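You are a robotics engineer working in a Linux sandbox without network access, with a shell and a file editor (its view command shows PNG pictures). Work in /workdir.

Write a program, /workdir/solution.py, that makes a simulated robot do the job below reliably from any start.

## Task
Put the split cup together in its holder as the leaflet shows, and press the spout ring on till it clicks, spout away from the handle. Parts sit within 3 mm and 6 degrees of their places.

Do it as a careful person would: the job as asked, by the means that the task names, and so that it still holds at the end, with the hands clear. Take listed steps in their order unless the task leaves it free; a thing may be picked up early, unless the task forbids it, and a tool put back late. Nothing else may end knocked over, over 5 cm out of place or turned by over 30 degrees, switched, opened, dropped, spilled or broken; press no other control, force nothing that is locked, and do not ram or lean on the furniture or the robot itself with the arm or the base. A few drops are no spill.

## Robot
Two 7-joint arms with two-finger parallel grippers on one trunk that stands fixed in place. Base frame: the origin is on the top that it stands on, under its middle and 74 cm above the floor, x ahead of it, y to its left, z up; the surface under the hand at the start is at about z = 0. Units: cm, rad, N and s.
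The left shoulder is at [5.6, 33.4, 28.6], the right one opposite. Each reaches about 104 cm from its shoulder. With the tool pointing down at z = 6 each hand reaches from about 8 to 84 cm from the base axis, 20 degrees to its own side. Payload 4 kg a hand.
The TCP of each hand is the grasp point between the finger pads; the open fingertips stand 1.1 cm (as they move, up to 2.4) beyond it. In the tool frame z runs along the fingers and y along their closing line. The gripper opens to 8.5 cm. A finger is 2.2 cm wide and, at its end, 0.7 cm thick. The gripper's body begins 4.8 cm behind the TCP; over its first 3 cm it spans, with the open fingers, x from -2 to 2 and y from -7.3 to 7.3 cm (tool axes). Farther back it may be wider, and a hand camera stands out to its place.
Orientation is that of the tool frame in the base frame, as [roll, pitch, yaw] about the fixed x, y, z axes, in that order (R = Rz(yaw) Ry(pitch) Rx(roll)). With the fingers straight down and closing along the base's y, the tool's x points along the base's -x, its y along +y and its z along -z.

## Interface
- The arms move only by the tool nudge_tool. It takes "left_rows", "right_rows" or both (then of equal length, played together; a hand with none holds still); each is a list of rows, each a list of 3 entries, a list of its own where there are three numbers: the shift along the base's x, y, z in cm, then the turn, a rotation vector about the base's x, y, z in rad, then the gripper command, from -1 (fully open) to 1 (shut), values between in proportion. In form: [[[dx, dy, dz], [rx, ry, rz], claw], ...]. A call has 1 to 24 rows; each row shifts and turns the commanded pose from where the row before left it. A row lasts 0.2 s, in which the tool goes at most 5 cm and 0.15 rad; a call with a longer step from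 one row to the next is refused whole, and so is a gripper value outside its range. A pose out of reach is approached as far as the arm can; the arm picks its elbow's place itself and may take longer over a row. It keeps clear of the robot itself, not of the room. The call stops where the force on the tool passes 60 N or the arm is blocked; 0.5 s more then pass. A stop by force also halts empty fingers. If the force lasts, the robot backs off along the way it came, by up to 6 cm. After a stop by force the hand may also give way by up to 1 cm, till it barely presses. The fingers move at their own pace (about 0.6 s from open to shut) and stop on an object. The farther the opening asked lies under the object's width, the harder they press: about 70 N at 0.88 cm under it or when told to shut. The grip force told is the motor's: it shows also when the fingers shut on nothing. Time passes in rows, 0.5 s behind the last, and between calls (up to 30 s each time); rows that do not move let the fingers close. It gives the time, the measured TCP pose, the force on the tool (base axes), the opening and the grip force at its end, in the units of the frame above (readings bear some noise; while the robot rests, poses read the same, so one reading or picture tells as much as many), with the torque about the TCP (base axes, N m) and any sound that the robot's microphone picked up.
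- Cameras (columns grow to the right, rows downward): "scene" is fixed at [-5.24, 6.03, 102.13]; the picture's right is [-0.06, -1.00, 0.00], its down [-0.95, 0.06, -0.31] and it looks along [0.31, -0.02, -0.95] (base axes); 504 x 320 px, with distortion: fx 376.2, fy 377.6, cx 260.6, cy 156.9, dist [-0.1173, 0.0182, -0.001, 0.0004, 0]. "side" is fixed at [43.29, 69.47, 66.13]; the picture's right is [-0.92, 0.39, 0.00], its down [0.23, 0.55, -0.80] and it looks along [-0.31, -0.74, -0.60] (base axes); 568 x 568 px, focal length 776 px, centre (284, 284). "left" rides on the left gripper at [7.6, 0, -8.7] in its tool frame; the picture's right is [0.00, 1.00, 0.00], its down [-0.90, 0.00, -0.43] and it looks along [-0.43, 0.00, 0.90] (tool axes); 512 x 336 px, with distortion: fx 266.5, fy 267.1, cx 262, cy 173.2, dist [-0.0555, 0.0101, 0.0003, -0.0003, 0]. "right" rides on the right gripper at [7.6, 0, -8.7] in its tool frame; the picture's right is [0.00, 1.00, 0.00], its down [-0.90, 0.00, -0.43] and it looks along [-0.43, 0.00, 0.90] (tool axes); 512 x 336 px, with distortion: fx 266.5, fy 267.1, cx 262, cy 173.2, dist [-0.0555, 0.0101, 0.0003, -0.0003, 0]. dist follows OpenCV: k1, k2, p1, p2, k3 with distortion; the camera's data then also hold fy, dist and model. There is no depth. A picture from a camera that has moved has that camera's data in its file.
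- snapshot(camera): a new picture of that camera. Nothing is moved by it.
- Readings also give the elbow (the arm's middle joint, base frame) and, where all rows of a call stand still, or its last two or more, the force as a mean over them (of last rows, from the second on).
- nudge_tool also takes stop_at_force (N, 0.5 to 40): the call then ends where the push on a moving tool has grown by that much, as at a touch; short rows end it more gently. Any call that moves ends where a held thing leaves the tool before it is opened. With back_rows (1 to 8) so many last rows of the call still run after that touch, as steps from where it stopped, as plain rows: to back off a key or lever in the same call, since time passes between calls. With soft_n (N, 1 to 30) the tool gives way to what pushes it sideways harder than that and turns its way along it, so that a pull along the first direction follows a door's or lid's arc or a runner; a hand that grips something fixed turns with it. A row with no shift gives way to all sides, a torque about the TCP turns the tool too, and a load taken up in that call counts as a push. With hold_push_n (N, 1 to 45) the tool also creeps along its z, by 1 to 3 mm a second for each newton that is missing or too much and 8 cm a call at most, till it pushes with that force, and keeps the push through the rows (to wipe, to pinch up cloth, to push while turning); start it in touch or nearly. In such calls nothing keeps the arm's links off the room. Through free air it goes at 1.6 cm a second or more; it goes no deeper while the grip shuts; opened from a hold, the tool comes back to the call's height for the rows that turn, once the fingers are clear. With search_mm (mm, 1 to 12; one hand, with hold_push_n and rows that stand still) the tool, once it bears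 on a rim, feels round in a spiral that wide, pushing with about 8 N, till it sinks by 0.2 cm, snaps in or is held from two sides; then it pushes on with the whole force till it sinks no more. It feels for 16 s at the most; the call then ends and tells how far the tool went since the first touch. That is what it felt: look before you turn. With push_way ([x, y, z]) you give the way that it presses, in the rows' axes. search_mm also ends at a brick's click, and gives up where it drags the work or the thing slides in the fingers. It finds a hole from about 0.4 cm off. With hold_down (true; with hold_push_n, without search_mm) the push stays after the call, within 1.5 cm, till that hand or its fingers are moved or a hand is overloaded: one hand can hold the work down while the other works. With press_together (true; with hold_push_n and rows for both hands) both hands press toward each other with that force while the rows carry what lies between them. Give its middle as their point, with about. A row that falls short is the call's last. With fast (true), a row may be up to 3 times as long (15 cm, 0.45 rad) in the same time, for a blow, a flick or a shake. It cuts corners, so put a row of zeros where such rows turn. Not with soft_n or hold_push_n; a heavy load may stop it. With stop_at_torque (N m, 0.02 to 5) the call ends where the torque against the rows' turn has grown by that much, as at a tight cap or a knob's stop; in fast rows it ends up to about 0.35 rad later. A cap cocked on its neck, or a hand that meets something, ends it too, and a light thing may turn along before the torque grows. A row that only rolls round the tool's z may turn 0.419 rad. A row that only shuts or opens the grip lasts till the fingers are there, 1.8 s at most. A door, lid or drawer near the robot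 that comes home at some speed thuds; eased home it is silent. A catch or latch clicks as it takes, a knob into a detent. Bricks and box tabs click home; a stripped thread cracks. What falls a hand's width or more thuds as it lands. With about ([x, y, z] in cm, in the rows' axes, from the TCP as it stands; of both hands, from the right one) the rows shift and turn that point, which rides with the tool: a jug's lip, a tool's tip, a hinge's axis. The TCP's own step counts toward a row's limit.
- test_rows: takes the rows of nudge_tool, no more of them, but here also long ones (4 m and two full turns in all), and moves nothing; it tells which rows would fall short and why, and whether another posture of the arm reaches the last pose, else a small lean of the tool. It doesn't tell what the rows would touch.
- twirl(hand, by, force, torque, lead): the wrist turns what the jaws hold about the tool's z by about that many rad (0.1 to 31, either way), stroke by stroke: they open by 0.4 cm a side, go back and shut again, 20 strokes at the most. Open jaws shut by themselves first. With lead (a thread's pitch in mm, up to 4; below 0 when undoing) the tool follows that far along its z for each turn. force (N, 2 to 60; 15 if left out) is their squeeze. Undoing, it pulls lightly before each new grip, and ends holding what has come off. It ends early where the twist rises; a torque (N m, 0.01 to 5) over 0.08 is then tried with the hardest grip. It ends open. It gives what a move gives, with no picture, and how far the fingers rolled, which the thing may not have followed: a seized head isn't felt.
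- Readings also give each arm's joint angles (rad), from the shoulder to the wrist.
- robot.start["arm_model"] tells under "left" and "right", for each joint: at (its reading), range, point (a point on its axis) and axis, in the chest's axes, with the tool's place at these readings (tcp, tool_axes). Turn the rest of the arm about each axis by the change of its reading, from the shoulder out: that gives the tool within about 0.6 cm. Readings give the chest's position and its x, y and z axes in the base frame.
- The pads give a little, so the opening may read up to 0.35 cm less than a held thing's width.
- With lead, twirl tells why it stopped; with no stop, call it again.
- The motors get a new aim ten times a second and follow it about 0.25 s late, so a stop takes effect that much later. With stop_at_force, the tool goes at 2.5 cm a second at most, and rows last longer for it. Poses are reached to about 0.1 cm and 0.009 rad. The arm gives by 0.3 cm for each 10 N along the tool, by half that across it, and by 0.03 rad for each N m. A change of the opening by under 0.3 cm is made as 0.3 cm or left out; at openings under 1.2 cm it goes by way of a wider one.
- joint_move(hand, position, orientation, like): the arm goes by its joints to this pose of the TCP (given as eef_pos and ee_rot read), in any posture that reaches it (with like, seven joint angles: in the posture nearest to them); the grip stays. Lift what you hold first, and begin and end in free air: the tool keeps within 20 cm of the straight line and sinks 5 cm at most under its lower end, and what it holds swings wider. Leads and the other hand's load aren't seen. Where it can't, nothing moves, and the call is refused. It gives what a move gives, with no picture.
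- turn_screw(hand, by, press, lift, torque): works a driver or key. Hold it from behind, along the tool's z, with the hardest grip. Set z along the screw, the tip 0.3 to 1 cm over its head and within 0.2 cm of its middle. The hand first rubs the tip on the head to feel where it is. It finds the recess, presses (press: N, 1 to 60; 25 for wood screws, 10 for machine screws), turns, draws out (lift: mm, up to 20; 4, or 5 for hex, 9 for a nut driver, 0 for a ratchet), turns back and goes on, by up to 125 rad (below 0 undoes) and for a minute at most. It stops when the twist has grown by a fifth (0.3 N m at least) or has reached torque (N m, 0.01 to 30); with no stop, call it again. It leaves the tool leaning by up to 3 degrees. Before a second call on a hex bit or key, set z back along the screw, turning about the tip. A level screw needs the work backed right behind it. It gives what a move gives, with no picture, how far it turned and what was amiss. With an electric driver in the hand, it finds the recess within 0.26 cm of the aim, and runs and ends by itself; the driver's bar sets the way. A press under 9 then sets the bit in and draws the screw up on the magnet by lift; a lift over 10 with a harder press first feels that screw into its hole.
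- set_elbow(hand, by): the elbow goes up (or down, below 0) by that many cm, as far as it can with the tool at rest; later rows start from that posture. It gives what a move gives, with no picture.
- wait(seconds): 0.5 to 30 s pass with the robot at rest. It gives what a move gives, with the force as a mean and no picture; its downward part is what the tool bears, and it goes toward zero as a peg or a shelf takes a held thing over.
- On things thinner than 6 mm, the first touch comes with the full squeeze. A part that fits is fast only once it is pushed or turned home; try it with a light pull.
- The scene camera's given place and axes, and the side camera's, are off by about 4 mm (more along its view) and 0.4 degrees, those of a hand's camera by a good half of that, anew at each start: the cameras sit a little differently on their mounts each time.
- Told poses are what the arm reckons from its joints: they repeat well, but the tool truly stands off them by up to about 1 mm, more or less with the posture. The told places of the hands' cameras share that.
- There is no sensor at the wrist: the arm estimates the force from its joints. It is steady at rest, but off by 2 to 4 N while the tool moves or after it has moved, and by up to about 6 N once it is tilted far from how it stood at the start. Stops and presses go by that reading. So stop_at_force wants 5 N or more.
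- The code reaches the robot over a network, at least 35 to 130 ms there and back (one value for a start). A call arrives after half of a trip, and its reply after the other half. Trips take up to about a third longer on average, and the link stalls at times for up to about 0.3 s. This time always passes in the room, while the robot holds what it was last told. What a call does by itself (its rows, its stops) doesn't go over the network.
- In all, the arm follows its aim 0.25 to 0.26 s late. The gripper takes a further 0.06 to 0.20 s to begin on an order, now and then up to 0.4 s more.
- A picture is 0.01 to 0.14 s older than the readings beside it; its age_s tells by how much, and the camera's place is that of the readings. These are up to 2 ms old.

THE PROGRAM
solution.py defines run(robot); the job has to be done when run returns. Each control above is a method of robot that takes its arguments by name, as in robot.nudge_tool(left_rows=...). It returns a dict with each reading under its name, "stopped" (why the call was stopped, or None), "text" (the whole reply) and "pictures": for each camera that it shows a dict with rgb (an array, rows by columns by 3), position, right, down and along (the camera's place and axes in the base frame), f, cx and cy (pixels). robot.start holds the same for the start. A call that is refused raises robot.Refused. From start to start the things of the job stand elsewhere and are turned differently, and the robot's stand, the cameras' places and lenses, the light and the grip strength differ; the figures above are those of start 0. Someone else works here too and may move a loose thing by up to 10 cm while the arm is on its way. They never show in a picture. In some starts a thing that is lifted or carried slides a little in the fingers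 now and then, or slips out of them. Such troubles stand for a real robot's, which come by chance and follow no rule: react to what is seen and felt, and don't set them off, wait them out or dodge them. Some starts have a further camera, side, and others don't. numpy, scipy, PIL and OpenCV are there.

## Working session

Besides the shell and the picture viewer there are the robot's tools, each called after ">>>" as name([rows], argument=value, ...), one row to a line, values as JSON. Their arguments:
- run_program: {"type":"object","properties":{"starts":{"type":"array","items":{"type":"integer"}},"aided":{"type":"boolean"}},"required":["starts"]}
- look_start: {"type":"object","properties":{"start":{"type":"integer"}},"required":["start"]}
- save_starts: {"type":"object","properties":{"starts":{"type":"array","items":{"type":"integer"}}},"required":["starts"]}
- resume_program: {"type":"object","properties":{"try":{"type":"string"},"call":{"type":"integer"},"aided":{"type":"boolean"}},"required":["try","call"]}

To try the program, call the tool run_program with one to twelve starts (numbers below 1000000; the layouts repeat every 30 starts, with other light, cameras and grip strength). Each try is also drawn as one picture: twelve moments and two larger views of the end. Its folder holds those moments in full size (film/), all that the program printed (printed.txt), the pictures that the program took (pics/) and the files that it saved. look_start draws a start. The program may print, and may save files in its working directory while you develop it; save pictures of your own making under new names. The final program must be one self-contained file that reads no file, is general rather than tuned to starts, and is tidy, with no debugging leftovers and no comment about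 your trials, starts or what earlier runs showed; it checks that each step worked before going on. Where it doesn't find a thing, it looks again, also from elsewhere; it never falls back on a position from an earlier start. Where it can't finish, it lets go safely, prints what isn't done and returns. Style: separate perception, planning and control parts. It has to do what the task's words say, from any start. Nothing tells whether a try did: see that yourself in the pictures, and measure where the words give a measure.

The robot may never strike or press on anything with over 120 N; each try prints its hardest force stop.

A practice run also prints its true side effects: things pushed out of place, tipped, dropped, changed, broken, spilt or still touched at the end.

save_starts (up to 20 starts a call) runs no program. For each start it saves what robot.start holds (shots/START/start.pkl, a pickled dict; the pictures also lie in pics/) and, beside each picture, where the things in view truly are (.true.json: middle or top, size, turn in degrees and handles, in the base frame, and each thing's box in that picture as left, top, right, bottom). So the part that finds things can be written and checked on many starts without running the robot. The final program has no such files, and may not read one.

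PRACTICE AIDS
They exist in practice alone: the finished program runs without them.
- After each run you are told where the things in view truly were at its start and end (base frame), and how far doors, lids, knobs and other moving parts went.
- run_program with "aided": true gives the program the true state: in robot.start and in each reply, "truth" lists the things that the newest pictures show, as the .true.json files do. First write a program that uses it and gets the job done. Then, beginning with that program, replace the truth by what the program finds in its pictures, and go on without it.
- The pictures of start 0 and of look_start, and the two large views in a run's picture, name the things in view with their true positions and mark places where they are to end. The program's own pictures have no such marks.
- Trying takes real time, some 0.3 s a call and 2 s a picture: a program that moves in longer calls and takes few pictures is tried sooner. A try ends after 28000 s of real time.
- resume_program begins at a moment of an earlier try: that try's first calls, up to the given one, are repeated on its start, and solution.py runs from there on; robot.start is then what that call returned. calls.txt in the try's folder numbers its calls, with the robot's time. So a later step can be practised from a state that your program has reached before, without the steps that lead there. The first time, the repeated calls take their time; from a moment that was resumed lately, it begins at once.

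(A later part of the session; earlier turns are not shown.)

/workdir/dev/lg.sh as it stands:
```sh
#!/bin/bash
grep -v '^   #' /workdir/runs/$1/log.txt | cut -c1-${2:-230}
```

```bash
cd /workdir; dev/lg.sh 033_start191 190 | awk '/TROUBLE DROPPED/{n++} n==1' | grep -v -E "^(SPOUT|LOOKS|AIM|OFF|SCENE|ATGOAL)" | head -64; echo; dev/lg.sh 033_start186 190 | grep -E "^(PLAN|TROUBLE|FOUND)" | sed -n 5,26p; cat dev/t9.py
```

```text
TROUBLE DROPPED
TRACES yellow divider [[23.1, 22.5, 2.0]] [20.32  5.08 32.61]
FALLEN yellow divider [317, 317]
FOUND yellow divider 0.71 [ 24.1   16.23   4.73 -89.94   1.57  -1.53] askew
PLAN right 16.79 yellow divider [ 24.1   16.23   4.73 -89.94   1.57  -1.53] grip 0.3 2.2 0.0 tilt 0.39 0.85 to [ 43.4 -27.5   3.6]
FOLLOW yellow divider [1.0] [ 24.19  16.1    4.73 -89.82   1.49  -1.24] was [ 24.1   16.23   4.73 -89.94   1.57  -1.53]
FOLLOW yellow divider [1.0] [ 24.21  16.09   4.72 -90.05   1.33  -1.53] was [ 24.19  16.1    4.73 -89.82   1.49  -1.24]
GRIP [ 0.02  0.05 -0.1   0.3   0.09 -0.16] 0.3 [-1.4 -1.  -0.9]
FALLEN yellow divider [194, 194]
FOUND yellow divider 0.78 [ 38.3  -27.25   0.17  -1.03  90.     1.04] flat
PLAN right 5.98 yellow divider [ 38.3  -27.25   0.17  -1.03  90.     1.04] grip 7.5 8.5 0.8 tilt 0.0 0.0 to [ 44.  -26.    0.2]
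FOLLOW yellow divider [0.73] [ 38.29 -27.23   0.18  -1.11  89.99   1.12] was [ 38.3  -27.25   0.17  -1.03  90.     1.04]
FOLLOW yellow divider [0.71] [ 38.28 -27.2    0.2   -1.07  89.99   1.08] was [ 38.29 -27.23   0.18  -1.11  89.99   1.12]
GRIP [-0.   -0.11  0.41  0.03  0.01  0.18] 7.33 [-2.8 -1.7 10.6]
FALLEN yellow divider [219, 219]
FOUND yellow divider 0.77 [  47.39  -29.26    0.15 -100.65   41.98  100.66] flat
PLAN left 4.4 yellow divider [  47.39  -29.26    0.15 -100.65   41.98  100.66] grip 2.4 4.2 1.2 tilt 0.8 0.77 to [20.1  5.1  5.8]
FOLLOW yellow divider [0.77] [  47.32  -29.11    0.13 -100.56   42.09  100.56] was [  47.39  -29.26    0.15 -100.65   41.98  100.66]
FOLLOW yellow divider [0.77] [  47.33  -29.16    0.11 -100.5    42.15  100.5 ] was [  47.32  -29.11    0.13 -100.56   42.09  100.56]
GRIP [ 0.14 -0.05  0.82  0.17 -0.11 -0.14] 2.41 [-0.6  2.5  1.9]
TROUBLE the yellow divider slipped out of the fingers
TRACES yellow divider [[22.0, 5.1, 2.0], [14.8, 4.7, 2.0], [18.7, -2.4, 2.0]] [22.16  5.14 31.82]
FALLEN yellow divider [0, 0]
FOUND yellow divider 0.06 [19.84  5.08  1.11 -0.02 -0.17  0.34] askew
FALLEN yellow divider [0, 0]
FOUND yellow divider 0.23 [19.9   5.07  1.1  -0.   -0.12  2.62] askew
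FALLEN yellow divider [0, 0]
FOUND yellow divider 0.22 [19.7   5.04  1.18  0.02 -0.27  2.12] askew
FALLEN yellow divider [0, 0]
FOUND yellow divider 0.15 [19.73  5.07  1.15 -0.02 -0.25 -1.86] askew
TRACES yellow divider [[14.5, 4.7, 2.0], [18.7, -2.4, 2.0], [21.8, 5.3, 2.0]] [22.16  5.14 31.82]
FALLEN yellow divider [0, 0]
FOUND yellow divider 0.15 [19.94  5.07  1.1  -0.   -0.09  2.25] askew
FALLEN yellow divider [0, 0]
FOUND yellow divider 0.18 [19.75  5.09  1.16 -0.03 -0.24 -0.94] askew
FALLEN yellow divider [0, 0]
FOUND yellow divider 0.08 [19.84  5.07  1.12 -0.01 -0.17 -0.96] askew
FALLEN yellow divider [0, 0]
FOUND yellow divider 0.13 [19.75  5.06  1.16 -0.01 -0.24 -1.41] askew
TROUBLE no yellow divider is in sight
TRACES yellow divider [[18.8, -2.5, 2.0], [20.3, 5.0, 2.0]] [22.16  5.14 31.82]
FALLEN yellow divider [0, 0]
FOUND yellow divider 0.35 [19.69  5.05  1.2   0.01 -0.27  3.34] askew
FALLEN yellow divider [0, 0]
FOUND yellow divider 0.25 [19.71  5.08  1.18 -0.01 -0.27  2.88] askew
FALLEN yellow divider [-10, -10]
FOUND yellow divider 0.25 [19.71  5.07  1.16 -0.01 -0.27  2.86] askew
TRACES yellow divider [[21.0, 10.0, 2.0], [20.9, 0.6, 2.0], [19.7, 5.1, 2.0]] [22.16  5.14 31.82]
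FALLEN yellow divider [0, 0]
FOUND yellow divider 0.19 [19.72  5.08  1.16 -0.01 -0.25  2.6 ] askew
FALLEN yellow divider [0, 0]
FOUND yellow divider 0.14 [19.85  5.07  1.12 -0.01 -0.16 -1.35] askew
FALLEN yellow divider [0, 0]
FOUND yellow divider 0.17 [19.79  5.05  1.15  0.   -0.22 -0.67] askew
FALLEN yellow divider [0, 0]
FOUND yellow divider 0.21 [19.7   5.08  1.18 -0.01 -0.28  2.76] askew
TROUBLE no yellow divider is in sight
TRACES yellow divider [[18.7, -3.8, 2.0], [20.2, 4.9, 2.0]] [22.16  5.14 31.82]
FALLEN yellow divider [-20, -20]
FOUND yellow divider 0.0 [ 16.3   -0.49   0.15 -45.95  81.24  45.95] flat
FALLEN yellow divider [32, 131]
FOUND yellow divider 0.53 [ 19.83   1.34   6.51 -67.62   4.23   6.25] askew
PLAN right 11.54 yellow divider [ 19.83   1.34   6.51 -67.62   4.23   6.25] grip 0.3 2.2 0.0 tilt 0.12 0.85 to [ 34.6 -34.6   4.1]
FOLLOW yellow divider [0.95] [ 19.91   1.4    6.5  -67.63   4.04   6.39] was [ 19.83   1.34   6.51 -67.62   4.23   6.25]

PLAN left 0.61 pink divider [  23.48   29.41    0.59    0.     -0.06 -176.37] grip 2.4 4.2 0.0 tilt 0.2 0.2 to [23.5  5.   5.7]
TROUBLE DROPPED
FOUND pink divider 0.84 [22.01 26.39  2.62 -6.7  89.75  5.18] askew
PLAN left 7.17 pink divider [22.01 26.39  2.62 -6.7  89.75  5.18] grip 7.5 8.5 0.9 tilt 0.38 0.4 to [44.  40.   0.2]
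FOUND pink divider 0.73 [  46.99   43.82    0.14  100.06   42.66 -100.06] flat
PLAN right 4.44 pink divider [  46.99   43.82    0.14  100.06   42.66 -100.06] grip 2.4 4.2 1.2 tilt 0.8 0.77 to [23.5  5.   5.7]
TROUBLE the right hand has no way to [25.8  5.  21.6]
FOUND pink divider 0.73 [  46.89   43.77    0.17  100.54   42.11 -100.54] flat
PLAN right 5.93 pink divider [  46.89   43.77    0.17  100.54   42.11 -100.54] grip 2.4 4.2 1.2 tilt 0.8 0.77 to [23.5  5.   5.7]
TROUBLE the right hand has no way to [25.8  5.  21.5]
FOUND pink divider 0.75 [  46.94   43.79    0.18  101.16   41.39 -101.17] flat
PLAN right 7.49 pink divider [  46.94   43.79    0.18  101.16   41.39 -101.17] grip 2.4 4.2 1.2 tilt 0.8 0.77 to [23.5  5.   5.7]
TROUBLE the right hand has no way to [25.8  5.  21.6]
FOUND pink divider 0.77 [  46.97   43.71    0.15  101.82   40.64 -101.81] flat
PLAN left 6.04 pink divider [  46.97   43.71    0.15  101.82   40.64 -101.81] grip 7.5 8.5 0.8 tilt 0.0 0.0 to [44.  26.   0.2]
FOUND pink divider 0.73 [  47.41   29.32    0.08  100.73   41.9  -100.72] flat
PLAN left 4.54 pink divider [  47.41   29.32    0.08  100.73   41.9  -100.72] grip 2.4 4.2 1.2 tilt 0.8 0.77 to [23.5  5.   5.7]
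FOUND pink divider 0.84 [23.5   4.97  0.92 -0.    0.06  0.21] askew
PLAN left 0.74 blue divider [20.29 29.25  0.59 -0.11  0.12  4.09] grip 2.4 4.2 0.0 tilt 0.4 0.4 to [28.   5.   5.7]
PLAN left 1.33 blue divider [17.12 29.    0.59 -0.1   0.04  3.83] grip 2.4 4.2 0.0 tilt 0.4 0.4 to [22.   5.   5.7]
FOUND blue divider 0.85 [21.95  5.15  0.93 -0.13 -0.    0.39] askew
PLAN left 0.0 handle [ 23.83 -10.86  -0.09  -0.03  -0.01 -94.64] grip 1.45 4.0 0.0 tilt 0.0 0.0 to [25.  -2.3  5.2]
from t7 import *
def scene_of(s):
    T=tr(s); sc=Scene(); sc.leaflet=T['leaflet']; sc.cup=T['cup']; sc.rack=T.get('rack')
    dv=list(T['div'])
    for p in sc.parts:
        if p.kind is HANDLE: p.where=T['handle']
        elif p.kind is RING: p.where=T['ring']
        else:
            k=[i for i,(c,_) in enumerate(dv) if c==p.kind.colour]
            if k: p.where=dv.pop(k[0])[1]
    return sc
def desc(p): return '%s%.1f/t%.1f,%.1f/w%.1f%s'%(p.side[0],p.cost,tilt_of(p.part.where@p.grip.tool),tilt_of(p.goal@p.grip.tool),p.grip.width,'f' if p.grip.feel else '')
def solve(sc,parts,goal,depth=3):
    out=[]
    for _ in range(depth):
        p=next(clear_plans([q for part in parts for q in direct_plans(part,goal)],sc.bodies()),None)
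        if p: out.append(desc(p)); p.part.where=p.goal; p.part.placed=True; return out
        p=next(clear_plans(staging_plans(parts[0],resting_places(sc,parts[0],goal)),sc.bodies()),None)
        if not p:
            p=next(clear_plans(drag_plans(parts[0],sc.bodies(parts[0])),sc.bodies()),None)
            if not p: break
            out.append('DRAG')
        out.append('S'+desc(p)+str(apply(p.goal,p.part.kind.shape.middle).round().astype(int))); k=p.part.kind
        d=min(k.downs,key=lambda d:(p.goal[:3,:3]@unit(d))[2]); fr=nudged(p.goal,np.r_[0,0,0,turn_onto(p.goal[:3,:3]@unit(d),-UP)])
        p.part.where=k.shape.raised(fr,0)
    parts[0].placed=True; parts[0].where=goal
    return out+['NONE']
if __name__=='__main__':
  for s in map(int,sys.argv[1:]):
    sc=scene_of(s); out=[]; t=time.time()
    for kind,goal in STEPS:
        parts=[p for p in sc.loose(kind) if p.where is not None]
        out.append('>'.join(solve(sc,parts,sc.cup@goal)) if parts else '-')
    print(s,' '.join(out),round(time.time()-t,1),flush=True)
```

```bash
cd /workdir; ls; ls dev; wc -l src/*; cat dev/build.sh
```

```text
dev
pics
runs
shots
solution.py
src
start0
v
build.sh
cs.py
e1.py
e10.py
e11.py
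e12.py
e13.py
e2.py
e3.py
e4.py
e5.py
e6.py
e7.py
e8.py
e9.py
ed.py
elb.py
elb2.py
fallen.pkl
fallen_old.pkl
flip.py
hooks.py
lg.sh
lib0.py
mont.py
p0.py
p1.py
p2.py
pics.py
press.py
q.py
qplot.py
rp.py
scan.py
src_v0
src_v1
src_v2
src_v3
src_v4
src_v5
src_v6
sum.py
t1.py
t10.py
t11.py
t12.py
t13.py
t14.py
t15.py
t16.py
t17.py
t18.py
t19.py
t2.py
t20.py
t21.py
t22.py
t23.py
t24.py
t3.py
t4.py
t5.py
t6.py
t7.py
t8.py
t9.py
truth_.py
vis.py
   189 src/a_geometry.py
   145 src/b_models.py
   239 src/c_vision.py
   324 src/d_finding.py
   138 src/e_scene.py
   502 src/f_planning.py
   196 src/g_control.py
   396 src/h_job.py
  2129 total
#!/bin/bash
# dev build (with hooks) or final build
cd /workdir
if [ "$1" = final ]; then cat src/[a-h]_*.py | grep -v '# DEV$' > solution.py
else cat src/[a-h]_*.py dev/hooks.py $1 > solution.py; fi
python3 -c "import ast;ast.parse(open('/workdir/solution.py').read())" && wc -l solution.py
```

```bash
cd /workdir; cat src/f_planning.py
```

```text
# =====================================================================================
# Planning
# =====================================================================================

DOWN = np.diag([-1.0, 1.0, -1.0, 1.0])
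WRIST = (0, 0, -31.0)
TWIST_LIMIT, TILT_LIMIT = 2.75, 1.0
CLEAR, ROUTE_ROOM, HIGH = 3.0, 1.5, 32.0
FAR_LOOK, NEAR_LOOK, HOVER, BACK_OFF = 10.0, 3.5, 12.5, 6.0


def tool_pose(at, yaw, lean=0.0):
    """Fingers down. At yaw 0 the camera is on the -x side; a lean tips the wrist away from it."""
    return pose(at, (0, 0, yaw)) @ pose(turn=(0, lean, 0)) @ DOWN


def backed(tool, by):
    moved = tool.copy()
    moved[:3, 3] -= by * tool[:3, 2]
    return moved


# Where the hands wait, and the joint angles that either arm should have there.
PARKED = {"left": tool_pose((35, 42, 38), np.pi), "right": tool_pose((35, -42, 38), np.pi)}
PARKED_JOINTS = [-0.3, 0.0, 0.0, 1.6, 0.0, 1.5, 0.3]

OTHER = {"left": "right", "right": "left"}
ELBOW_LIMIT = SIDE_LIMIT - 7

# Two rounds of places from which the hand cameras see the whole table.
STATIONS = [[("right", tool_pose((26, -32, 38), np.pi / 2)), ("right", tool_pose((38, -8, 38), np.pi, 0.2)),
             ("left", tool_pose((26, 28, 38), -np.pi / 2)), ("left", tool_pose((24, 8, 38), np.pi))],
            [("left", tool_pose((42, 22, 38), np.pi, 0.2)), ("left", tool_pose((16, 10, 38), -np.pi / 2)),
             ("right", tool_pose((42, -26, 38), np.pi, 0.2)), ("right", tool_pose((16, -12, 38), np.pi / 2)),
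             ("right", tool_pose((30, 0, 38), np.pi / 2))]]


# --- Ways for a hand. ------------------------------------------------------------------

def heading(tool):
    return np.arctan2(-tool[1, 0] - tool[0, 1], tool[1, 1] - tool[0, 0])


def tilt_of(tool):
    return np.arccos(min(1.0, max(-1.0, -tool[2, 2])))


def heading_and_tilt(tool):
    """A tool's orientation as a turn about the vertical after a tilt about a level axis."""
    yaw = heading(tool)
    return yaw, Rotation.from_matrix((upright(0, 0, -yaw) @ tool @ DOWN)[:3, :3]).as_rotvec()


def bearing(side, tool):
    """Direction of the wrist from its arm's shoulder."""
    x, y, _ = apply(tool, WRIST) - SHOULDERS[side]
    return np.arctan2(y, x)


def twist_of(side, tool):
    """About how far the last joint stands from the middle of its range."""
    return wrap(heading(tool) - bearing(side, tool) + np.pi)


def turn_for(side, start, twist, goal):
    """The change of heading from start to goal that keeps the last joint within its range."""
    return twist_of(side, goal) - twist + wrap(bearing(side, goal) - bearing(side, start))


def strain(side, tool):
    """Zero for a pose that an arm reaches with ease, infinite for one that it can't or that comes too near
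    the other arm, whose upper arm and hand stand upright while it waits."""
    wrist, other = apply(tool, WRIST), OTHER[side]
    reach = np.linalg.norm(wrist - SHOULDERS[side])
    apart = min(np.linalg.norm((wrist - post)[:2]) for post in (SHOULDERS[other], PARKED[other][:3, 3]))
    nearness = max((31 - reach) / 5.5, (reach - 66) / 7, (23 - apart) / 6,
                   (abs(twist_of(side, tool)) - 2) / (TWIST_LIMIT - 2))
    return np.inf if nearness > 1 else max(nearness, 0) ** 2


def effort(side, tool):
    """What it costs an arm, in tilt and strain, to come to a pose along its fingers."""
    tilt = tilt_of(tool)
    if tilt > TILT_LIMIT:
        return np.inf
    return 2 * tilt ** 2 + strain(side, tool) + strain(side, backed(tool, FAR_LOOK))


def between(start, goal, turn=None, step=4.0, swing=0.13):
    """Poses along a straight move, without the first; turn is the change of heading."""
    (yaw, tilt), (last_yaw, last_tilt) = heading_and_tilt(start), heading_and_tilt(goal)
    turn = wrap(last_yaw - yaw) if turn is None else turn
    shift = goal[:3, 3] - start[:3, 3]
    angle = np.hypot(turn, np.linalg.norm(last_tilt - tilt) * 1.2)
    count = max(1, int(np.ceil(max(np.linalg.norm(shift) / step, angle / swing))))
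    return [pose(start[:3, 3] + share * shift, (yaw + share * turn) * UP)
            @ pose(turn=tilt + share * (last_tilt - tilt)) @ DOWN
            for share in np.arange(1, count + 1) / count]


def gap(body, other):
    """Room between two bodies, up to CLEAR."""
    relative = inverse(other.frame) @ body.frame
    return min(other.shape.nearest(apply(relative, body.shape.feelers), CLEAR),
               body.shape.nearest(apply(inverse(relative), other.shape.feelers), CLEAR))


def room_for(load, tool, obstacles):
    """Least room between the obstacles or the table and the load, whose poses are in the tool frame."""
    room = CLEAR
    for carried in load:
        body = Body(carried.shape, tool @ carried.frame)
        corners = apply(body.frame, body.shape.corners)
        low, high = corners.min(0) - CLEAR, corners.max(0) + CLEAR
        room = min(room, corners[:, 2].min())
        for other in obstacles:
            theirs = apply(other.frame, other.shape.corners)
            if np.all(theirs.min(0) < high) and np.all(theirs.max(0) > low):
                room = min(room, gap(body, other))
    return room


def empty_hand(opening):
    return [Body(gripper(opening), np.eye(4))]


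def round_shoulder(side, path, step):
    """The path, bent outward where it would bring the wrist too near its shoulder."""
    offsets = np.array([apply(tool, WRIST) for tool in path]) - SHOULDERS[side]
    least = min(29.0, *np.linalg.norm(offsets[[0, -1]], axis=1))
    lacks = np.sqrt(np.maximum(least ** 2 - offsets[:, 2] ** 2, 0)) - np.linalg.norm(offsets[:, :2], axis=1)
    bent = [shifted(tool, max(lack, 0) * way) for tool, lack, way in zip(path, lacks, unit(offsets * (1, 1, 0)))]
    return [tool for a, b in zip(bent, bent[1:]) for tool in between(a, b, step=step + 0.9, swing=0.145)]


def gate(side, tool):
    """The pose on an arm's own side of the table from which it goes to its parking place by the joints."""
    home = PARKED[side]
    return shifted(home, (np.clip(tool[1, 3] / home[1, 3], 0.35, 1.0) - 1) * home[1, 3] * Y)


def set_back(wall, load, ends):
    """No height clears a wall, so a way may come as near to it as its ends do."""
    room = min(room_for(load, at_height(tool, 50), [wall]) for tool in ends)
    return wall._replace(frame=wall.frame @ pose(max(0, ROUTE_ROOM + 0.2 - room) * X))


def routes(side, start, twist, goal, load, obstacles, step):
    """Ways, in legs, from start to goal that keep clear of the obstacles: level ones first, then sloping
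    ones, then those on which the fingers are set upright."""
    turn = turn_for(side, start, twist, goal)
    obstacles = [set_back(body, load, (start, goal)) if body.shape is WALL else body for body in obstacles]
    obstacles.append(Body(gripper(FULL_OPENING), PARKED[OTHER[side]]))
    ends = min(room_for(load, start, obstacles), room_for(load, goal, obstacles))
    low, high = sorted((start[2, 3], goal[2, 3]))
    heights = [high + rise for rise in (0, 4, 8, 13, 19, 26, 34) if high + rise < 50]
    heights[2:2] = np.arange(high - 6, low - 5, -6)
    tilted = max(tilt_of(start), tilt_of(goal)) > 0.1
    for straighten, height in product((False, True)[:1 + tilted], heights):
        first, last = (at_height(tool, max(height, tool[2, 3])) for tool in (start, goal))
        a, b = (tool_pose(tool[:3, 3], heading(tool)) if straighten else tool for tool in (first, last))
        across = between(a, b, turn, step)
        across = between(first, a) + across + between(b, last) if straighten else across
        across = round_shoulder(side, [first] + across, step)
        if any(room_for(load, tool, obstacles) < ROUTE_ROOM for tool in [first] + across):
            continue
        rise, fall = (between(a, b, 0, step) if abs(a[2, 3] - b[2, 3]) > 0.01 else []
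                      for a, b in ((start, first), (last, goal)))
        if all(room_for(load, tool, obstacles) >= min(ends, 1.0) - 0.3 for tool in rise + fall):
            yield [leg for leg in (rise, across, fall) if leg]


def outward(side, points):
    """How far points lie to an arm's own side."""
    return points[..., 1] * np.sign(SHOULDERS[side][1])


def sure_steps(side, start, elbow, path):
    """For how many steps of a path the elbow stays within its limit, or else a short stretch. It moves
    about as fast as the wrist, but may swing round while the arm is folded tight."""
    wrists = np.array([apply(tool, WRIST) for tool in [start] + path])
    sizes = np.array([gap_between(a, b) for a, b in zip([start] + path, path)]) @ (1, 25)
    folded = np.linalg.norm(wrists[1:] - SHOULDERS[side], axis=1) < 34
    strides = np.maximum(1.2 * np.linalg.norm(np.diff(wrists, axis=0), axis=1), folded * np.minimum(2.5 * sizes, 7))
    farthest = np.minimum(outward(side, elbow) + np.cumsum(strides), outward(side, wrists[1:]) + 33)
    return max(1, np.argmax(np.append((farthest > ELBOW_LIMIT) & (np.cumsum(sizes) > 1.7), True)))


def way_out(start, load, obstacles, length):
    """Where to go from a tight place: straight up, unless back along the fingers is clearer."""
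    ends = shifted(start, length * UP), backed(start, length)
    up, back = (min(room_for(load, tool, obstacles) for tool in between(start, end, 0, 1.0)[2:]) for end in ends)
    return ends[1] if up < min(back, 1.0) - 0.1 and back > 0.2 else ends[0]


def climbs(side, start, load, obstacles):
    """Short straight paths out of a place from which no route leads, those upward and homeward first."""
    ways = unit(np.array([way for way in product((-1, 0, 1), (-1, 0, 1), (0, 1)) if any(way)], float))
    wanted = unit(PARKED[side][:3, 3] - start[:3, 3]) + 2 * (start[2, 3] < HIGH) * UP
    least = min(room_for(load, start, obstacles), 1.0) - 0.3
    for way in sorted(ways, key=lambda way: -way @ wanted):
        path = between(start, shifted(start, 8 * way), 0, 1.0)
        if all(room_for(load, tool, obstacles) > least for tool in path):
            yield path


# --- Grips. ----------------------------------------------------------------------------

# tool is the tool's pose in the part's frame; width is the part's between the pads. From that
# pose the open fingers feel their way on by up to feel, until they touch what the part lies on.
Grip = namedtuple("Grip", "tool width opening cost feel", defaults=(0.0, 0.0))
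LEANS = np.linspace(-0.8, 0.8, 9)
LET_GO = 1.0


def swung(way, axis, angle):
    return Rotation.from_rotvec(angle * axis).apply(way)


def pinches(point, way, across, depth, width, *more):
    """Grips, with the camera on either side, that come along way, close along across and whose
    fingertips reach by depth past the point."""
    grips = []
    for closing in (across, -across):
        tool = pose(point)
        tool[:3, :3] = np.column_stack([np.cross(closing, way), closing, way])
        grips.append(Grip(backed(tool, fingertip(width) - depth), width, *more))
    return grips


def skims(point, down, across, lean, width, opening, cost):
    """Grips of a part lying with the direction down on a top, which the fingertips touch at the point."""
    way = swung(down, across, lean)
    along_tip = swung(way, across, np.sign(lean) * np.pi / 2) * abs(np.sign(lean))
    slant = 1 / np.cos(lean)
    return pinches(point + 1.1 * along_tip, way, across, -0.45 * slant, width, opening, cost, 0.85 * slant)


def divider_grips(width):
    """Grips that suit the cup, by the edges of the tab, and further ones for moving the divider."""
    final, others = [], []
    for lean in LEANS[4:]:
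        final += pinches((0, 0, 8.25 + 0.4 * lean), swung(-UP, Y, lean), Y, 0.55, TAB_WIDTH, 4.2)
    for lean in (0.7, 0.8, 0.9):
        final += skims((0.15, 0, 8.6), X, Y, lean, TAB_WIDTH, 4.2, 0.5)
    for lean in (-0.8, -0.4, 0, 0.4, 0.8):
        others += skims((0.15, 0, 8.9 - 0.4 * abs(lean)), X, Y, lean, TAB_WIDTH, 4.2, 0.5)
        for y in np.array([-1, 1]) * max(2.7, width / 2 - 1.3):
            others += skims((0.15, y, DIVIDER_BODY / 2), X, UP, lean, DIVIDER_BODY, FULL_OPENING, 0.7)
        if width < DIVIDER_BODY:
            for z in (1.5, 3.75, 6.0):
                others += skims((0.15, 0, z), X, Y, lean, width, FULL_OPENING, 0.3)
        for y, z in [(y, z) for y in (-1, 0, 1) for z in (-1, 0, 1) if y or z]:
            point = (0, y * (width / 2 - 0.9), 8.6 if (y, z) == (0, 1) else 3.75 + 2.85 * z)
            others += pinches(point, swung(unit(-y * Y - z * UP), X, lean), X, 0.7, 0.3, 2.2)
    return final, others


def handle_grips():
    """Grips that suit the rail, across the loop, and further ones for moving the handle."""
    final, others = [], []
    for opening in (4.0, 2.8):
        for lean in LEANS:
            final += pinches((0, 0.7 + 0.6 * abs(lean), 4.2), swung(-UP, X, lean), X, 2.4 - abs(lean),
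                             1.45, opening, (4 - opening) / 3)
        for lean in (-0.7, -0.35, 0):
            others += pinches((0, 1.2, 2.4), swung(-Y, X, lean), X, 1.0, 1.45, opening, (4 - opening) / 3)
    for lean in LEANS:
        others += pinches((0, 0, 3.6), swung(-UP, Y, lean), Y, 1.6 - 0.6 * abs(lean), 4.38, 6.2)
        others += pinches((0, -1.6, 4.0), swung(-UP, X, lean), X, 1.0, 2.2, 3.8, 0.3)
    for lean in LEANS[::2]:
        for across, width in ((Y, 4.38), (UP, HANDLE_TOP)):
            others += skims((0.6, 0, 2.4), X, across, lean, width, width + 1.8, 0.2)
    return final, others


def ring_grips():
    """Grips of the collar's wall."""
    final = []
    for angle in np.linspace(-2.4, 2.4, 13):
        out = swung(Y, UP, angle)
        for lean in LEANS[1:-1]:
            final += pinches(4.48 * out + (1.8 + 0.7 * abs(lean)) * UP, swung(-UP, out, lean), out, 0.6,
                             0.4, 2.2, 0.3 * abs(angle))
    return final, []


def with_twins(kind, grips):
    return [grip._replace(tool=twin @ grip.tool) for grip in grips for twin in kind.twins]


_GRIPS = {**{kind: divider_grips(DIVIDER_WIDTHS[kind.colour]) for kind in DIVIDERS},
          HANDLE: handle_grips(), RING: ring_grips()}
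FINAL_GRIPS = {kind: with_twins(kind, final) for kind, (final, _) in _GRIPS.items()}
ALL_GRIPS = {kind: with_twins(kind, final + others) for kind, (final, others) in _GRIPS.items()}


def centred(held, grip):
    """A part's pose in the tool after the closing fingers have pushed it between them."""
    planned = inverse(grip.tool)
    turn = turn_between(planned, held) * (0, 1, 0)
    shift = apply(held, grip.tool[:3, 3]) * (1, 0, 1)
    return pose(shift, turn) @ planned


# --- Plans: which hand takes which part how, and where to. -----------------------------

Plan = namedtuple("Plan", "cost side part grip goal")


def direct_plans(part, goal):
    """Plans that bring a part to its goal in one grip, rated by the arm's effort alone."""
    found = []
    for grip in FINAL_GRIPS[part.kind]:
        for side in SHOULDERS:
            cost = grip.cost + effort(side, part.where @ grip.tool)
            if np.isfinite(cost):
                found += [Plan(cost + effort(side, end @ grip.tool), side, part, grip, end)
                          for end in (goal @ twin for twin in part.kind.twins)]
    return [plan for plan in found if np.isfinite(plan.cost)]


def openness(spots, obstacles):
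    """How good spots on the table are: with room round them, and in easy reach of both hands."""
    spots = np.asarray(spots) * (1, 1, 0) + UP
    room = np.min([body.shape.distance(apply(inverse(body.frame), spots)) for body in obstacles], 0)
    reach = np.linalg.norm(spots[:, None, :2] - np.array(list(SHOULDERS.values()))[:, :2], axis=2)
    return np.minimum(room, 11) - 0.4 * np.maximum(28 - reach.min(1), 0) - 0.06 * np.maximum(reach.max(1) - 55, 0)


def free_spots(obstacles, count):
    """(cost, spot) pairs for the most open spots on the table."""
    spots = np.array([(x, y, 0.0) for x in range(14, 54, 2) for y in range(-44, 45, 2)])
    best = best_distinct(zip(openness(spots, obstacles), spots), count, lambda a, b: np.linalg.norm(a - b) < 14)
    return [(0.5 * (best[0][0] - merit), spot) for merit, spot in best]


def resting_places(scene, part, goal):
    """(cost, pose) pairs for a part on free places of the table; the cost is that of going on from there."""
    places, obstacles = [], scene.bodies(part)
    for cost, (x, y, _) in free_spots(obstacles, 3):
        for down in part.kind.downs:
            for rest in turned(part.kind.shape.resting(down), step=np.pi / 4):
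                there = Part(part.kind, ON_TABLE, shifted(rest, (x, y, 0)))
                onward = next(clear_plans(direct_plans(there, goal), obstacles), None)
                places.append((cost + (onward.cost if onward else 10.0), there.where))
    return places


def put_downs(side, part, grip, places):
    """Plans to lay a held part on one of the places, or as near to its attitude as the hand can tilt."""
    found = []
    for cost, rest in places:
        tool = rest @ grip.tool
        excess = max(0.0, tilt_of(tool) - 0.85)
        if excess < 0.8:
            if excess:
                tipped = nudged(tool, np.concatenate([np.zeros(3), excess * unit(turn_onto(tool[:3, 2], -UP))]))
                rest = part.kind.shape.raised(tipped @ inverse(grip.tool), 0)
                tool = rest @ grip.tool
            lift = max(0.0, -gripper(grip.width).underside(tool)) * UP
            found.append(Plan(cost + 7 * excess + effort(side, tool), side, part, grip, shifted(rest, lift)))
    return [plan for plan in found if np.isfinite(plan.cost)]


def staging_plans(part, places):
    """Plans that bring a part to a place from which it can be taken anew."""
    found = []
    for grip in ALL_GRIPS[part.kind]:
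        for side in SHOULDERS:
            cost = grip.cost + effort(side, part.where @ grip.tool)
            if np.isfinite(cost):
                best = sorted(put_downs(side, part, grip, places), key=lambda plan: plan.cost)[:4]
                found += [plan._replace(cost=plan.cost + cost) for plan in best]
    return found


def can_be_taken(part, obstacles):
    return any(min(effort(side, part.where @ grip.tool) for side in SHOULDERS) < 2
               and pick_cost(part, grip, obstacles, 0.6) < np.inf for grip in ALL_GRIPS[part.kind])


def slides(part, obstacles):
    """(cost, shift) pairs that bring a part to where a grip has room, or at least toward the open."""
    shape, lengths, found = part.kind.shape, np.arange(1.5, 16, 1.5), []
    middle, lifted = apply(part.where, shape.middle), shifted(part.where, 0.6 * UP)
    for way in revolve([(1, 0)], np.arange(24) * np.pi / 12):
        shifts = lengths[:, None] * way
        gaps = [min(gap(Body(shape, shifted(lifted, shift)), other) for other in obstacles) for shift in shifts]
        squeeze = np.maximum.accumulate(np.maximum(np.negative(gaps), 0))
        gains = openness(middle + shifts, obstacles) - openness([middle], obstacles)
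        costs = np.where(squeeze < 0.75, 5 * squeeze + 0.15 * lengths - gains, np.inf)
        found += [(costs[n], gains[n], shifts[n]) for n in np.argsort(costs)[::2] if np.isfinite(costs[n])]
    rated = []
    for cost, gain, shift in sorted(found, key=lambda row: row[0])[:30]:
        freed = can_be_taken(Part(part.kind, ON_TABLE, shifted(part.where, shift)), obstacles)
        if freed or gain > 0.5:
            rated.append((cost + 4 * (not freed), shift))
    return sorted(rated, key=lambda pair: pair[0])[:8]


def drag_plans(part, obstacles):
    """Plans to pull a part that no grip reaches into the open, with shut fingertips pressed on its top."""
    shape, back, ways = part.kind.shape, inverse(part.where), slides(part, obstacles)
    middle, found = apply(part.where, shape.middle), []
    for offset in np.array([(x, y, 0) for x in (-2, 0, 2) for y in (-2, 0, 2)]):
        above = middle + offset + 20 * UP
        depth = shape.first_hit(apply(back, above), apply(back, [above - UP]))[0]
        for yaw, lean in product(np.arange(12) * np.pi / 6, (0, -0.45, 0.45)) if np.isfinite(depth) else []:
            tool = backed(tool_pose(above - (depth - 0.7 - 1.1 * abs(lean)) * UP, yaw, lean), fingertip(0))
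            grip = Grip(back @ tool, 0.0, 0.0, 0.3 * np.linalg.norm(offset))
            for side, (cost, shift) in product(SHOULDERS, ways):
                cost += grip.cost + effort(side, tool) + strain(side, shifted(tool, shift))
                found.append(Plan(cost, side, part, grip, shifted(part.where, shift)))
    return [plan for plan in found if np.isfinite(plan.cost)]


def pick_cost(part, grip, obstacles, least=0.25):
    """What it costs, in tight room and poor sight, to take a part with this grip."""
    tool, room = part.where @ grip.tool, CLEAR
    for by in (0, NEAR_LOOK / 2, NEAR_LOOK, FAR_LOOK):
        room = min(room, room_for(empty_hand(grip.opening), backed(tool, by), obstacles))
        if room < least:
            return np.inf
    alike = [apply(inverse(tool), body.frame[:3, 3]) for body in obstacles if body.colour == part.kind.colour]
    blends = any(-5 < x < 0 and abs(y) < 3 for x, y, _ in alike)
    return 2 * max(0, 1.3 - room) + 0.5 * blends


def has_room_to_end(plan, obstacles):
    """A drag needs room all along its way; a part held by its very edge may be let go a little high."""
    grip = plan.grip
    end = shifted(plan.goal @ grip.tool, (0.3 + grip.feel / 2) * UP)
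    tools = [end, backed(end, BACK_OFF)] if grip.width else between(plan.part.where @ grip.tool, end, step=1.5)
    return all(room_for(empty_hand(grip.width + LET_GO), tool, obstacles) > 0.1 for tool in tools)


def clear_plans(candidates, bodies, tried=()):
    """The plans that have room at both ends, the best first; tried lists the (side, tool pose) of earlier picks."""
    queue = sorted((plan.cost, n, False, plan) for n, plan in enumerate(candidates))
    picks = {}
    while queue:
        cost, n, checked, plan = heapq.heappop(queue)
        if checked:
            yield plan._replace(cost=cost)
            continue
        obstacles = [body for body in bodies if body.frame is not plan.part.where]
        key = plan.part, id(plan.grip)
        if key not in picks:
            picks[key] = pick_cost(plan.part, plan.grip, obstacles)
        if np.isfinite(picks[key]) and has_room_to_end(plan, obstacles):
            tool = plan.part.where @ plan.grip.tool
            repeats = sum(side == plan.side and np.all(np.less(gap_between(tool, other), (3, 0.3)))
                          for side, other in tried)
            if repeats < 3:
                heapq.heappush(queue, (cost + picks[key] + 1.5 * repeats, n, True, plan))


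def plan_paths(plan, start, twist):
    """The legs of a plan in outline, for asking the arm whether it reaches along them."""
    pick, put = plan.part.where @ plan.grip.tool, plan.goal @ plan.grip.tool
    look, level = backed(pick, FAR_LOOK), plan.part.kind.shape.raised(plan.goal, HOVER + 2) @ plan.grip.tool
    lifted, high = at_height(pick, level[2, 3]), at_height(look, max(look[2, 3], start[2, 3] - 12))

    def across(a, twist, b):
        return round_shoulder(plan.side, [a] + between(a, b, turn_for(plan.side, a, twist, b)), 4.0)

    return [across(start, twist, high), [look, pick, lifted],
            across(lifted, twist_of(plan.side, lifted), level), [put]]


# --- Poses for looking and pressing. ---------------------------------------------------

def over_cup(side, cup, twist):
    """A pose from which the hand's camera sees the cup and its holder from close by."""
    tool = tool_pose(apply(cup, (0, 0, 20)), 0)
    return tool_pose(tool[:3, 3], bearing(side, tool) + np.pi + twist)


def round_point(point, obstacles):
    """(side, tool pose) pairs from which the hand cameras see a point on the table from three sides."""
    stations = []
    for yaw in (0, 2.1, 4.2):
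        tools = [(abs(skew) + (height - back) / 10, upright(*point[:2], yaw + skew) @ tool_pose((-back, 0, height), 0))
                 for skew in (0, 0.6, -0.6) for height in (22, 30) for back in (8, 0)]
        rated = sorted(((cost + 2 * strain(side, tool), side, tool) for cost, tool in tools for side in SHOULDERS),
                       key=lambda row: row[0])
        stations += islice(((side, tool) for cost, side, tool in rated if np.isfinite(cost)
                            and room_for(empty_hand(FULL_OPENING), tool, obstacles) > 2), 1)
    return sorted(stations, key=lambda station: (station[0], twist_of(*station)))


def press_poses(scene, ring):
    """(side, tool pose in the cup) pairs with a fingertip on the collar at either side, the best first."""
    height = RING_RESTS + RING_TOP + fingertip(FULL_OPENING)
    tools = [tool_pose((0, 0, height), yaw + skew) for yaw in (np.pi / 2, -np.pi / 2) for skew in (0, 0.6, -0.6)]
    rated = [(strain(side, scene.cup @ tool) + 0.5 * abs(tool[0, 0]), side, tool)
             for side in SHOULDERS for tool in tools
             if room_for(empty_hand(FULL_OPENING), scene.cup @ tool, scene.bodies(ring)) > 0.3]
    return [(side, tool) for cost, side, tool in sorted(rated, key=lambda row: row[0]) if np.isfinite(cost)]
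```

```bash
cd /workdir; cat src/g_control.py
```

```text
# =====================================================================================
# Control
# =====================================================================================


class Trouble(Exception):
    """A step did not go as planned; the job looks again and tries anew."""


class Link:
    """The robot and its latest readings."""

    def __init__(self, robot):
        self.robot, self.readings = robot, dict(robot.start)
        self.snapped = False

    def call(self, name, **arguments):
        try:
            reply = getattr(self.robot, name)(**arguments)
        except self.robot.Refused as refusal:
            raise Trouble(f"{name} was refused: {refusal}")
        self.readings.update(reply)
        self.snapped |= any(line.startswith("heard") and ("snap" in line or "click" in line)
                            for line in reply.get("text", "").splitlines())
        return reply

    def picture(self, camera):
        return self.call("snapshot", camera=camera)["pictures"][camera]


class Hand:
    """One arm with its gripper and camera.

    aim is the commanded pose of the tool, part what the hand holds and held that part's pose in
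    the tool. mount corrects the camera's told place; cup is the cup's pose as this hand sees it.
    """

    def __init__(self, link, side):
        self.link, self.side = link, side
        self.claw = 1 - 2 * min(self.opening / FULL_OPENING, 1.0)
        self.aim, self.mount, self.cup = self.tool, np.eye(4), None
        self.part = self.held = None

    def _read(self, name):
        return np.array(self.link.readings[f"{self.side}_{name}"], float)

    @property
    def tool(self):
        return pose(self._read("eef_pos"), Rotation.from_euler("xyz", self._read("ee_rot")).as_rotvec())

    @property
    def opening(self):
        return float(self._read("width"))

    @property
    def force(self):
        return self._read("force")

    @property
    def elbow(self):
        return self._read("elbow")

    @property
    def twist(self):
        joint = self._read("joint angles")[6] * (1 if self.side == "right" else -1)
        return joint + wrap(twist_of(self.side, self.tool) - joint)

    @property
    def is_flipped(self):
        """The forearm may roll over while the hand is in line with it; the last joint is then half a turn off."""
        return abs(self._read("joint angles")[4]) > 2.0

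    @property
    def is_wound(self):
        """While the upper arm stands upright, the joints that roll it drift against each other."""
        return self.is_flipped or abs(self._read("joint angles")[2]) > 1.0

    @property
    def load(self):
        """The hand and what it holds, in the tool frame."""
        return empty_hand(self.opening) + ([Body(self.part.kind.shape, self.held)] if self.part else [])

    def _rows(self, path):
        return [[(b[:3, 3] - a[:3, 3]).tolist(), turn_between(a, b).tolist(), self.claw]
                for a, b in zip([self.aim] + path, path)]

    def can_follow(self, legs):
        """Whether the arm reaches along these paths, one after the other."""
        stride = int(np.ceil(sum(map(len, legs)) / (24 - len(legs))))
        keys = [tool for leg in legs for tool in leg[::-stride][::-1]]
        try:
            reply = self.link.call("test_rows", **{self.side + "_rows": self._rows(keys)})
        except Trouble:
            return False
        return "fall short" not in reply["text"]

    def tuck_elbow(self):
        """The arm picks its elbow's place itself; raising the elbow draws it in from the side."""
        if outward(self.side, self.elbow) > ELBOW_LIMIT - 14:
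            with suppress(Trouble):
                self.link.call("set_elbow", hand=self.side, by=30)
        if outward(self.side, self.elbow) > ELBOW_LIMIT:
            raise Trouble(f"the {self.side} elbow swings too far out")

    def follow(self, path, **options):
        """Go through the poses; gives the reason if the arm stopped early."""
        while path:
            count = sure_steps(self.side, self.aim, self.elbow, path[:24])
            piece, path, elbow = path[:count], path[count:], self.elbow
            reply = self.link.call("nudge_tool", **{self.side + "_rows": self._rows(piece)}, **options)
            stopped = reply["stopped"] or ("out of reach" if "out of reach" in reply["text"] else None)
            self.aim = self.tool if stopped else piece[-1]
            if self.part is not None and self.opening < 0.15:
                name, self.part = self.part.kind.name, None
                raise Trouble(f"the {name} slipped out of the fingers")
            if stopped:
                return stopped
            if outward(self.side, self.elbow - elbow) > 0.3:
                self.tuck_elbow()
        return None

    def move(self, goal, step=3.0, **options):
        """A straight move. Fingers that only touch a thing may be told that it left them; they go on."""
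        stopped = self.follow(between(self.aim, goal, step=step), **options)
        if stopped and "left the tool" in stopped and self.part is None:
            stopped = self.follow(between(self.aim, goal, step=step), **options)
        return stopped

    def reach(self, goal, step=3.0, **options):
        """A straight move that has to arrive."""
        stopped = self.move(goal, step, **options)
        if stopped:
            raise Trouble(f"the {self.side} hand was stopped: {stopped}")

    def settle(self, goal, point=(0, 0, 0), within=0.03, tries=4):
        """Small steps until a point that rides with the tool stands over its place at the goal."""
        for _ in range(tries):
            error = apply(goal, point) - apply(self.tool, point)
            if np.linalg.norm(error[:2]) < within and abs(error[2]) < 0.12:
                break
            self.follow([shifted(self.aim, 0.8 * error)])

    def withdraw(self, length, obstacles):
        self.reach(way_out(self.aim, self.load, obstacles, length), 0.8)

    def route_to(self, goal, obstacles):
        for legs in routes(self.side, self.aim, self.twist, goal, self.load, obstacles, 3.0 if self.part else 4.0):
            if self.can_follow(legs):
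                return sum(legs, [])
        return None

    def travel(self, goal, obstacles):
        """Go round the obstacles to a pose in free air, where any offset left by a contact shows."""
        path = self.route_to(goal, obstacles)
        if path is None:
            raise Trouble(f"the {self.side} hand has no way to {goal[:3, 3].round(1)}")
        stopped = self.follow(path)
        distance, angle = gap_between(self.tool, goal)
        if stopped and (distance > 0.6 or angle > 0.05):
            raise Trouble(f"the {self.side} hand did not arrive: {stopped}")
        if distance > 0.3 or angle > 0.02:
            self.aim = self.tool

    def climb(self, obstacles):
        """Get high over the table in short moves, each in a direction that the arm can go."""
        for _ in range(12):
            if self.aim[2, 3] > HIGH and self.aim[0, 3] < PARKED[self.side][0, 3] + 7:
                break
            paths = climbs(self.side, self.aim, self.load, obstacles)
            self.follow(next((path for path in paths if self.can_follow([path])), []), stop_at_force=15)
        if self.aim[2, 3] < HIGH:
            raise Trouble(f"the {self.side} hand is hemmed in")

    def go_home(self):
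        """Go by the joints to the parking place, in the arm's easiest posture; for use high over the table."""
        home = PARKED[self.side]
        for _ in range(8):
            with suppress(Trouble):
                self.link.call("joint_move", hand=self.side, position=home[:3, 3].tolist(), like=PARKED_JOINTS,
                               orientation=Rotation.from_matrix(home[:3, :3]).as_euler("xyz").tolist())
                self.aim = self.tool
                return
            log("REFUSED")  # DEV
            self.move(shifted(self.aim, 0.3 * UP))
        raise Trouble(f"the {self.side} arm finds no way to its parking place")

    def set_opening(self, width):
        claw = float(np.clip(1 - 2 * width / FULL_OPENING, -1, 1))
        if abs(claw - self.claw) > 0.01:
            self.claw = claw
            self.follow([self.aim])

    def look(self):
        return View(self.link.picture(self.side), self.tool, self.opening).correct(self.mount)
```

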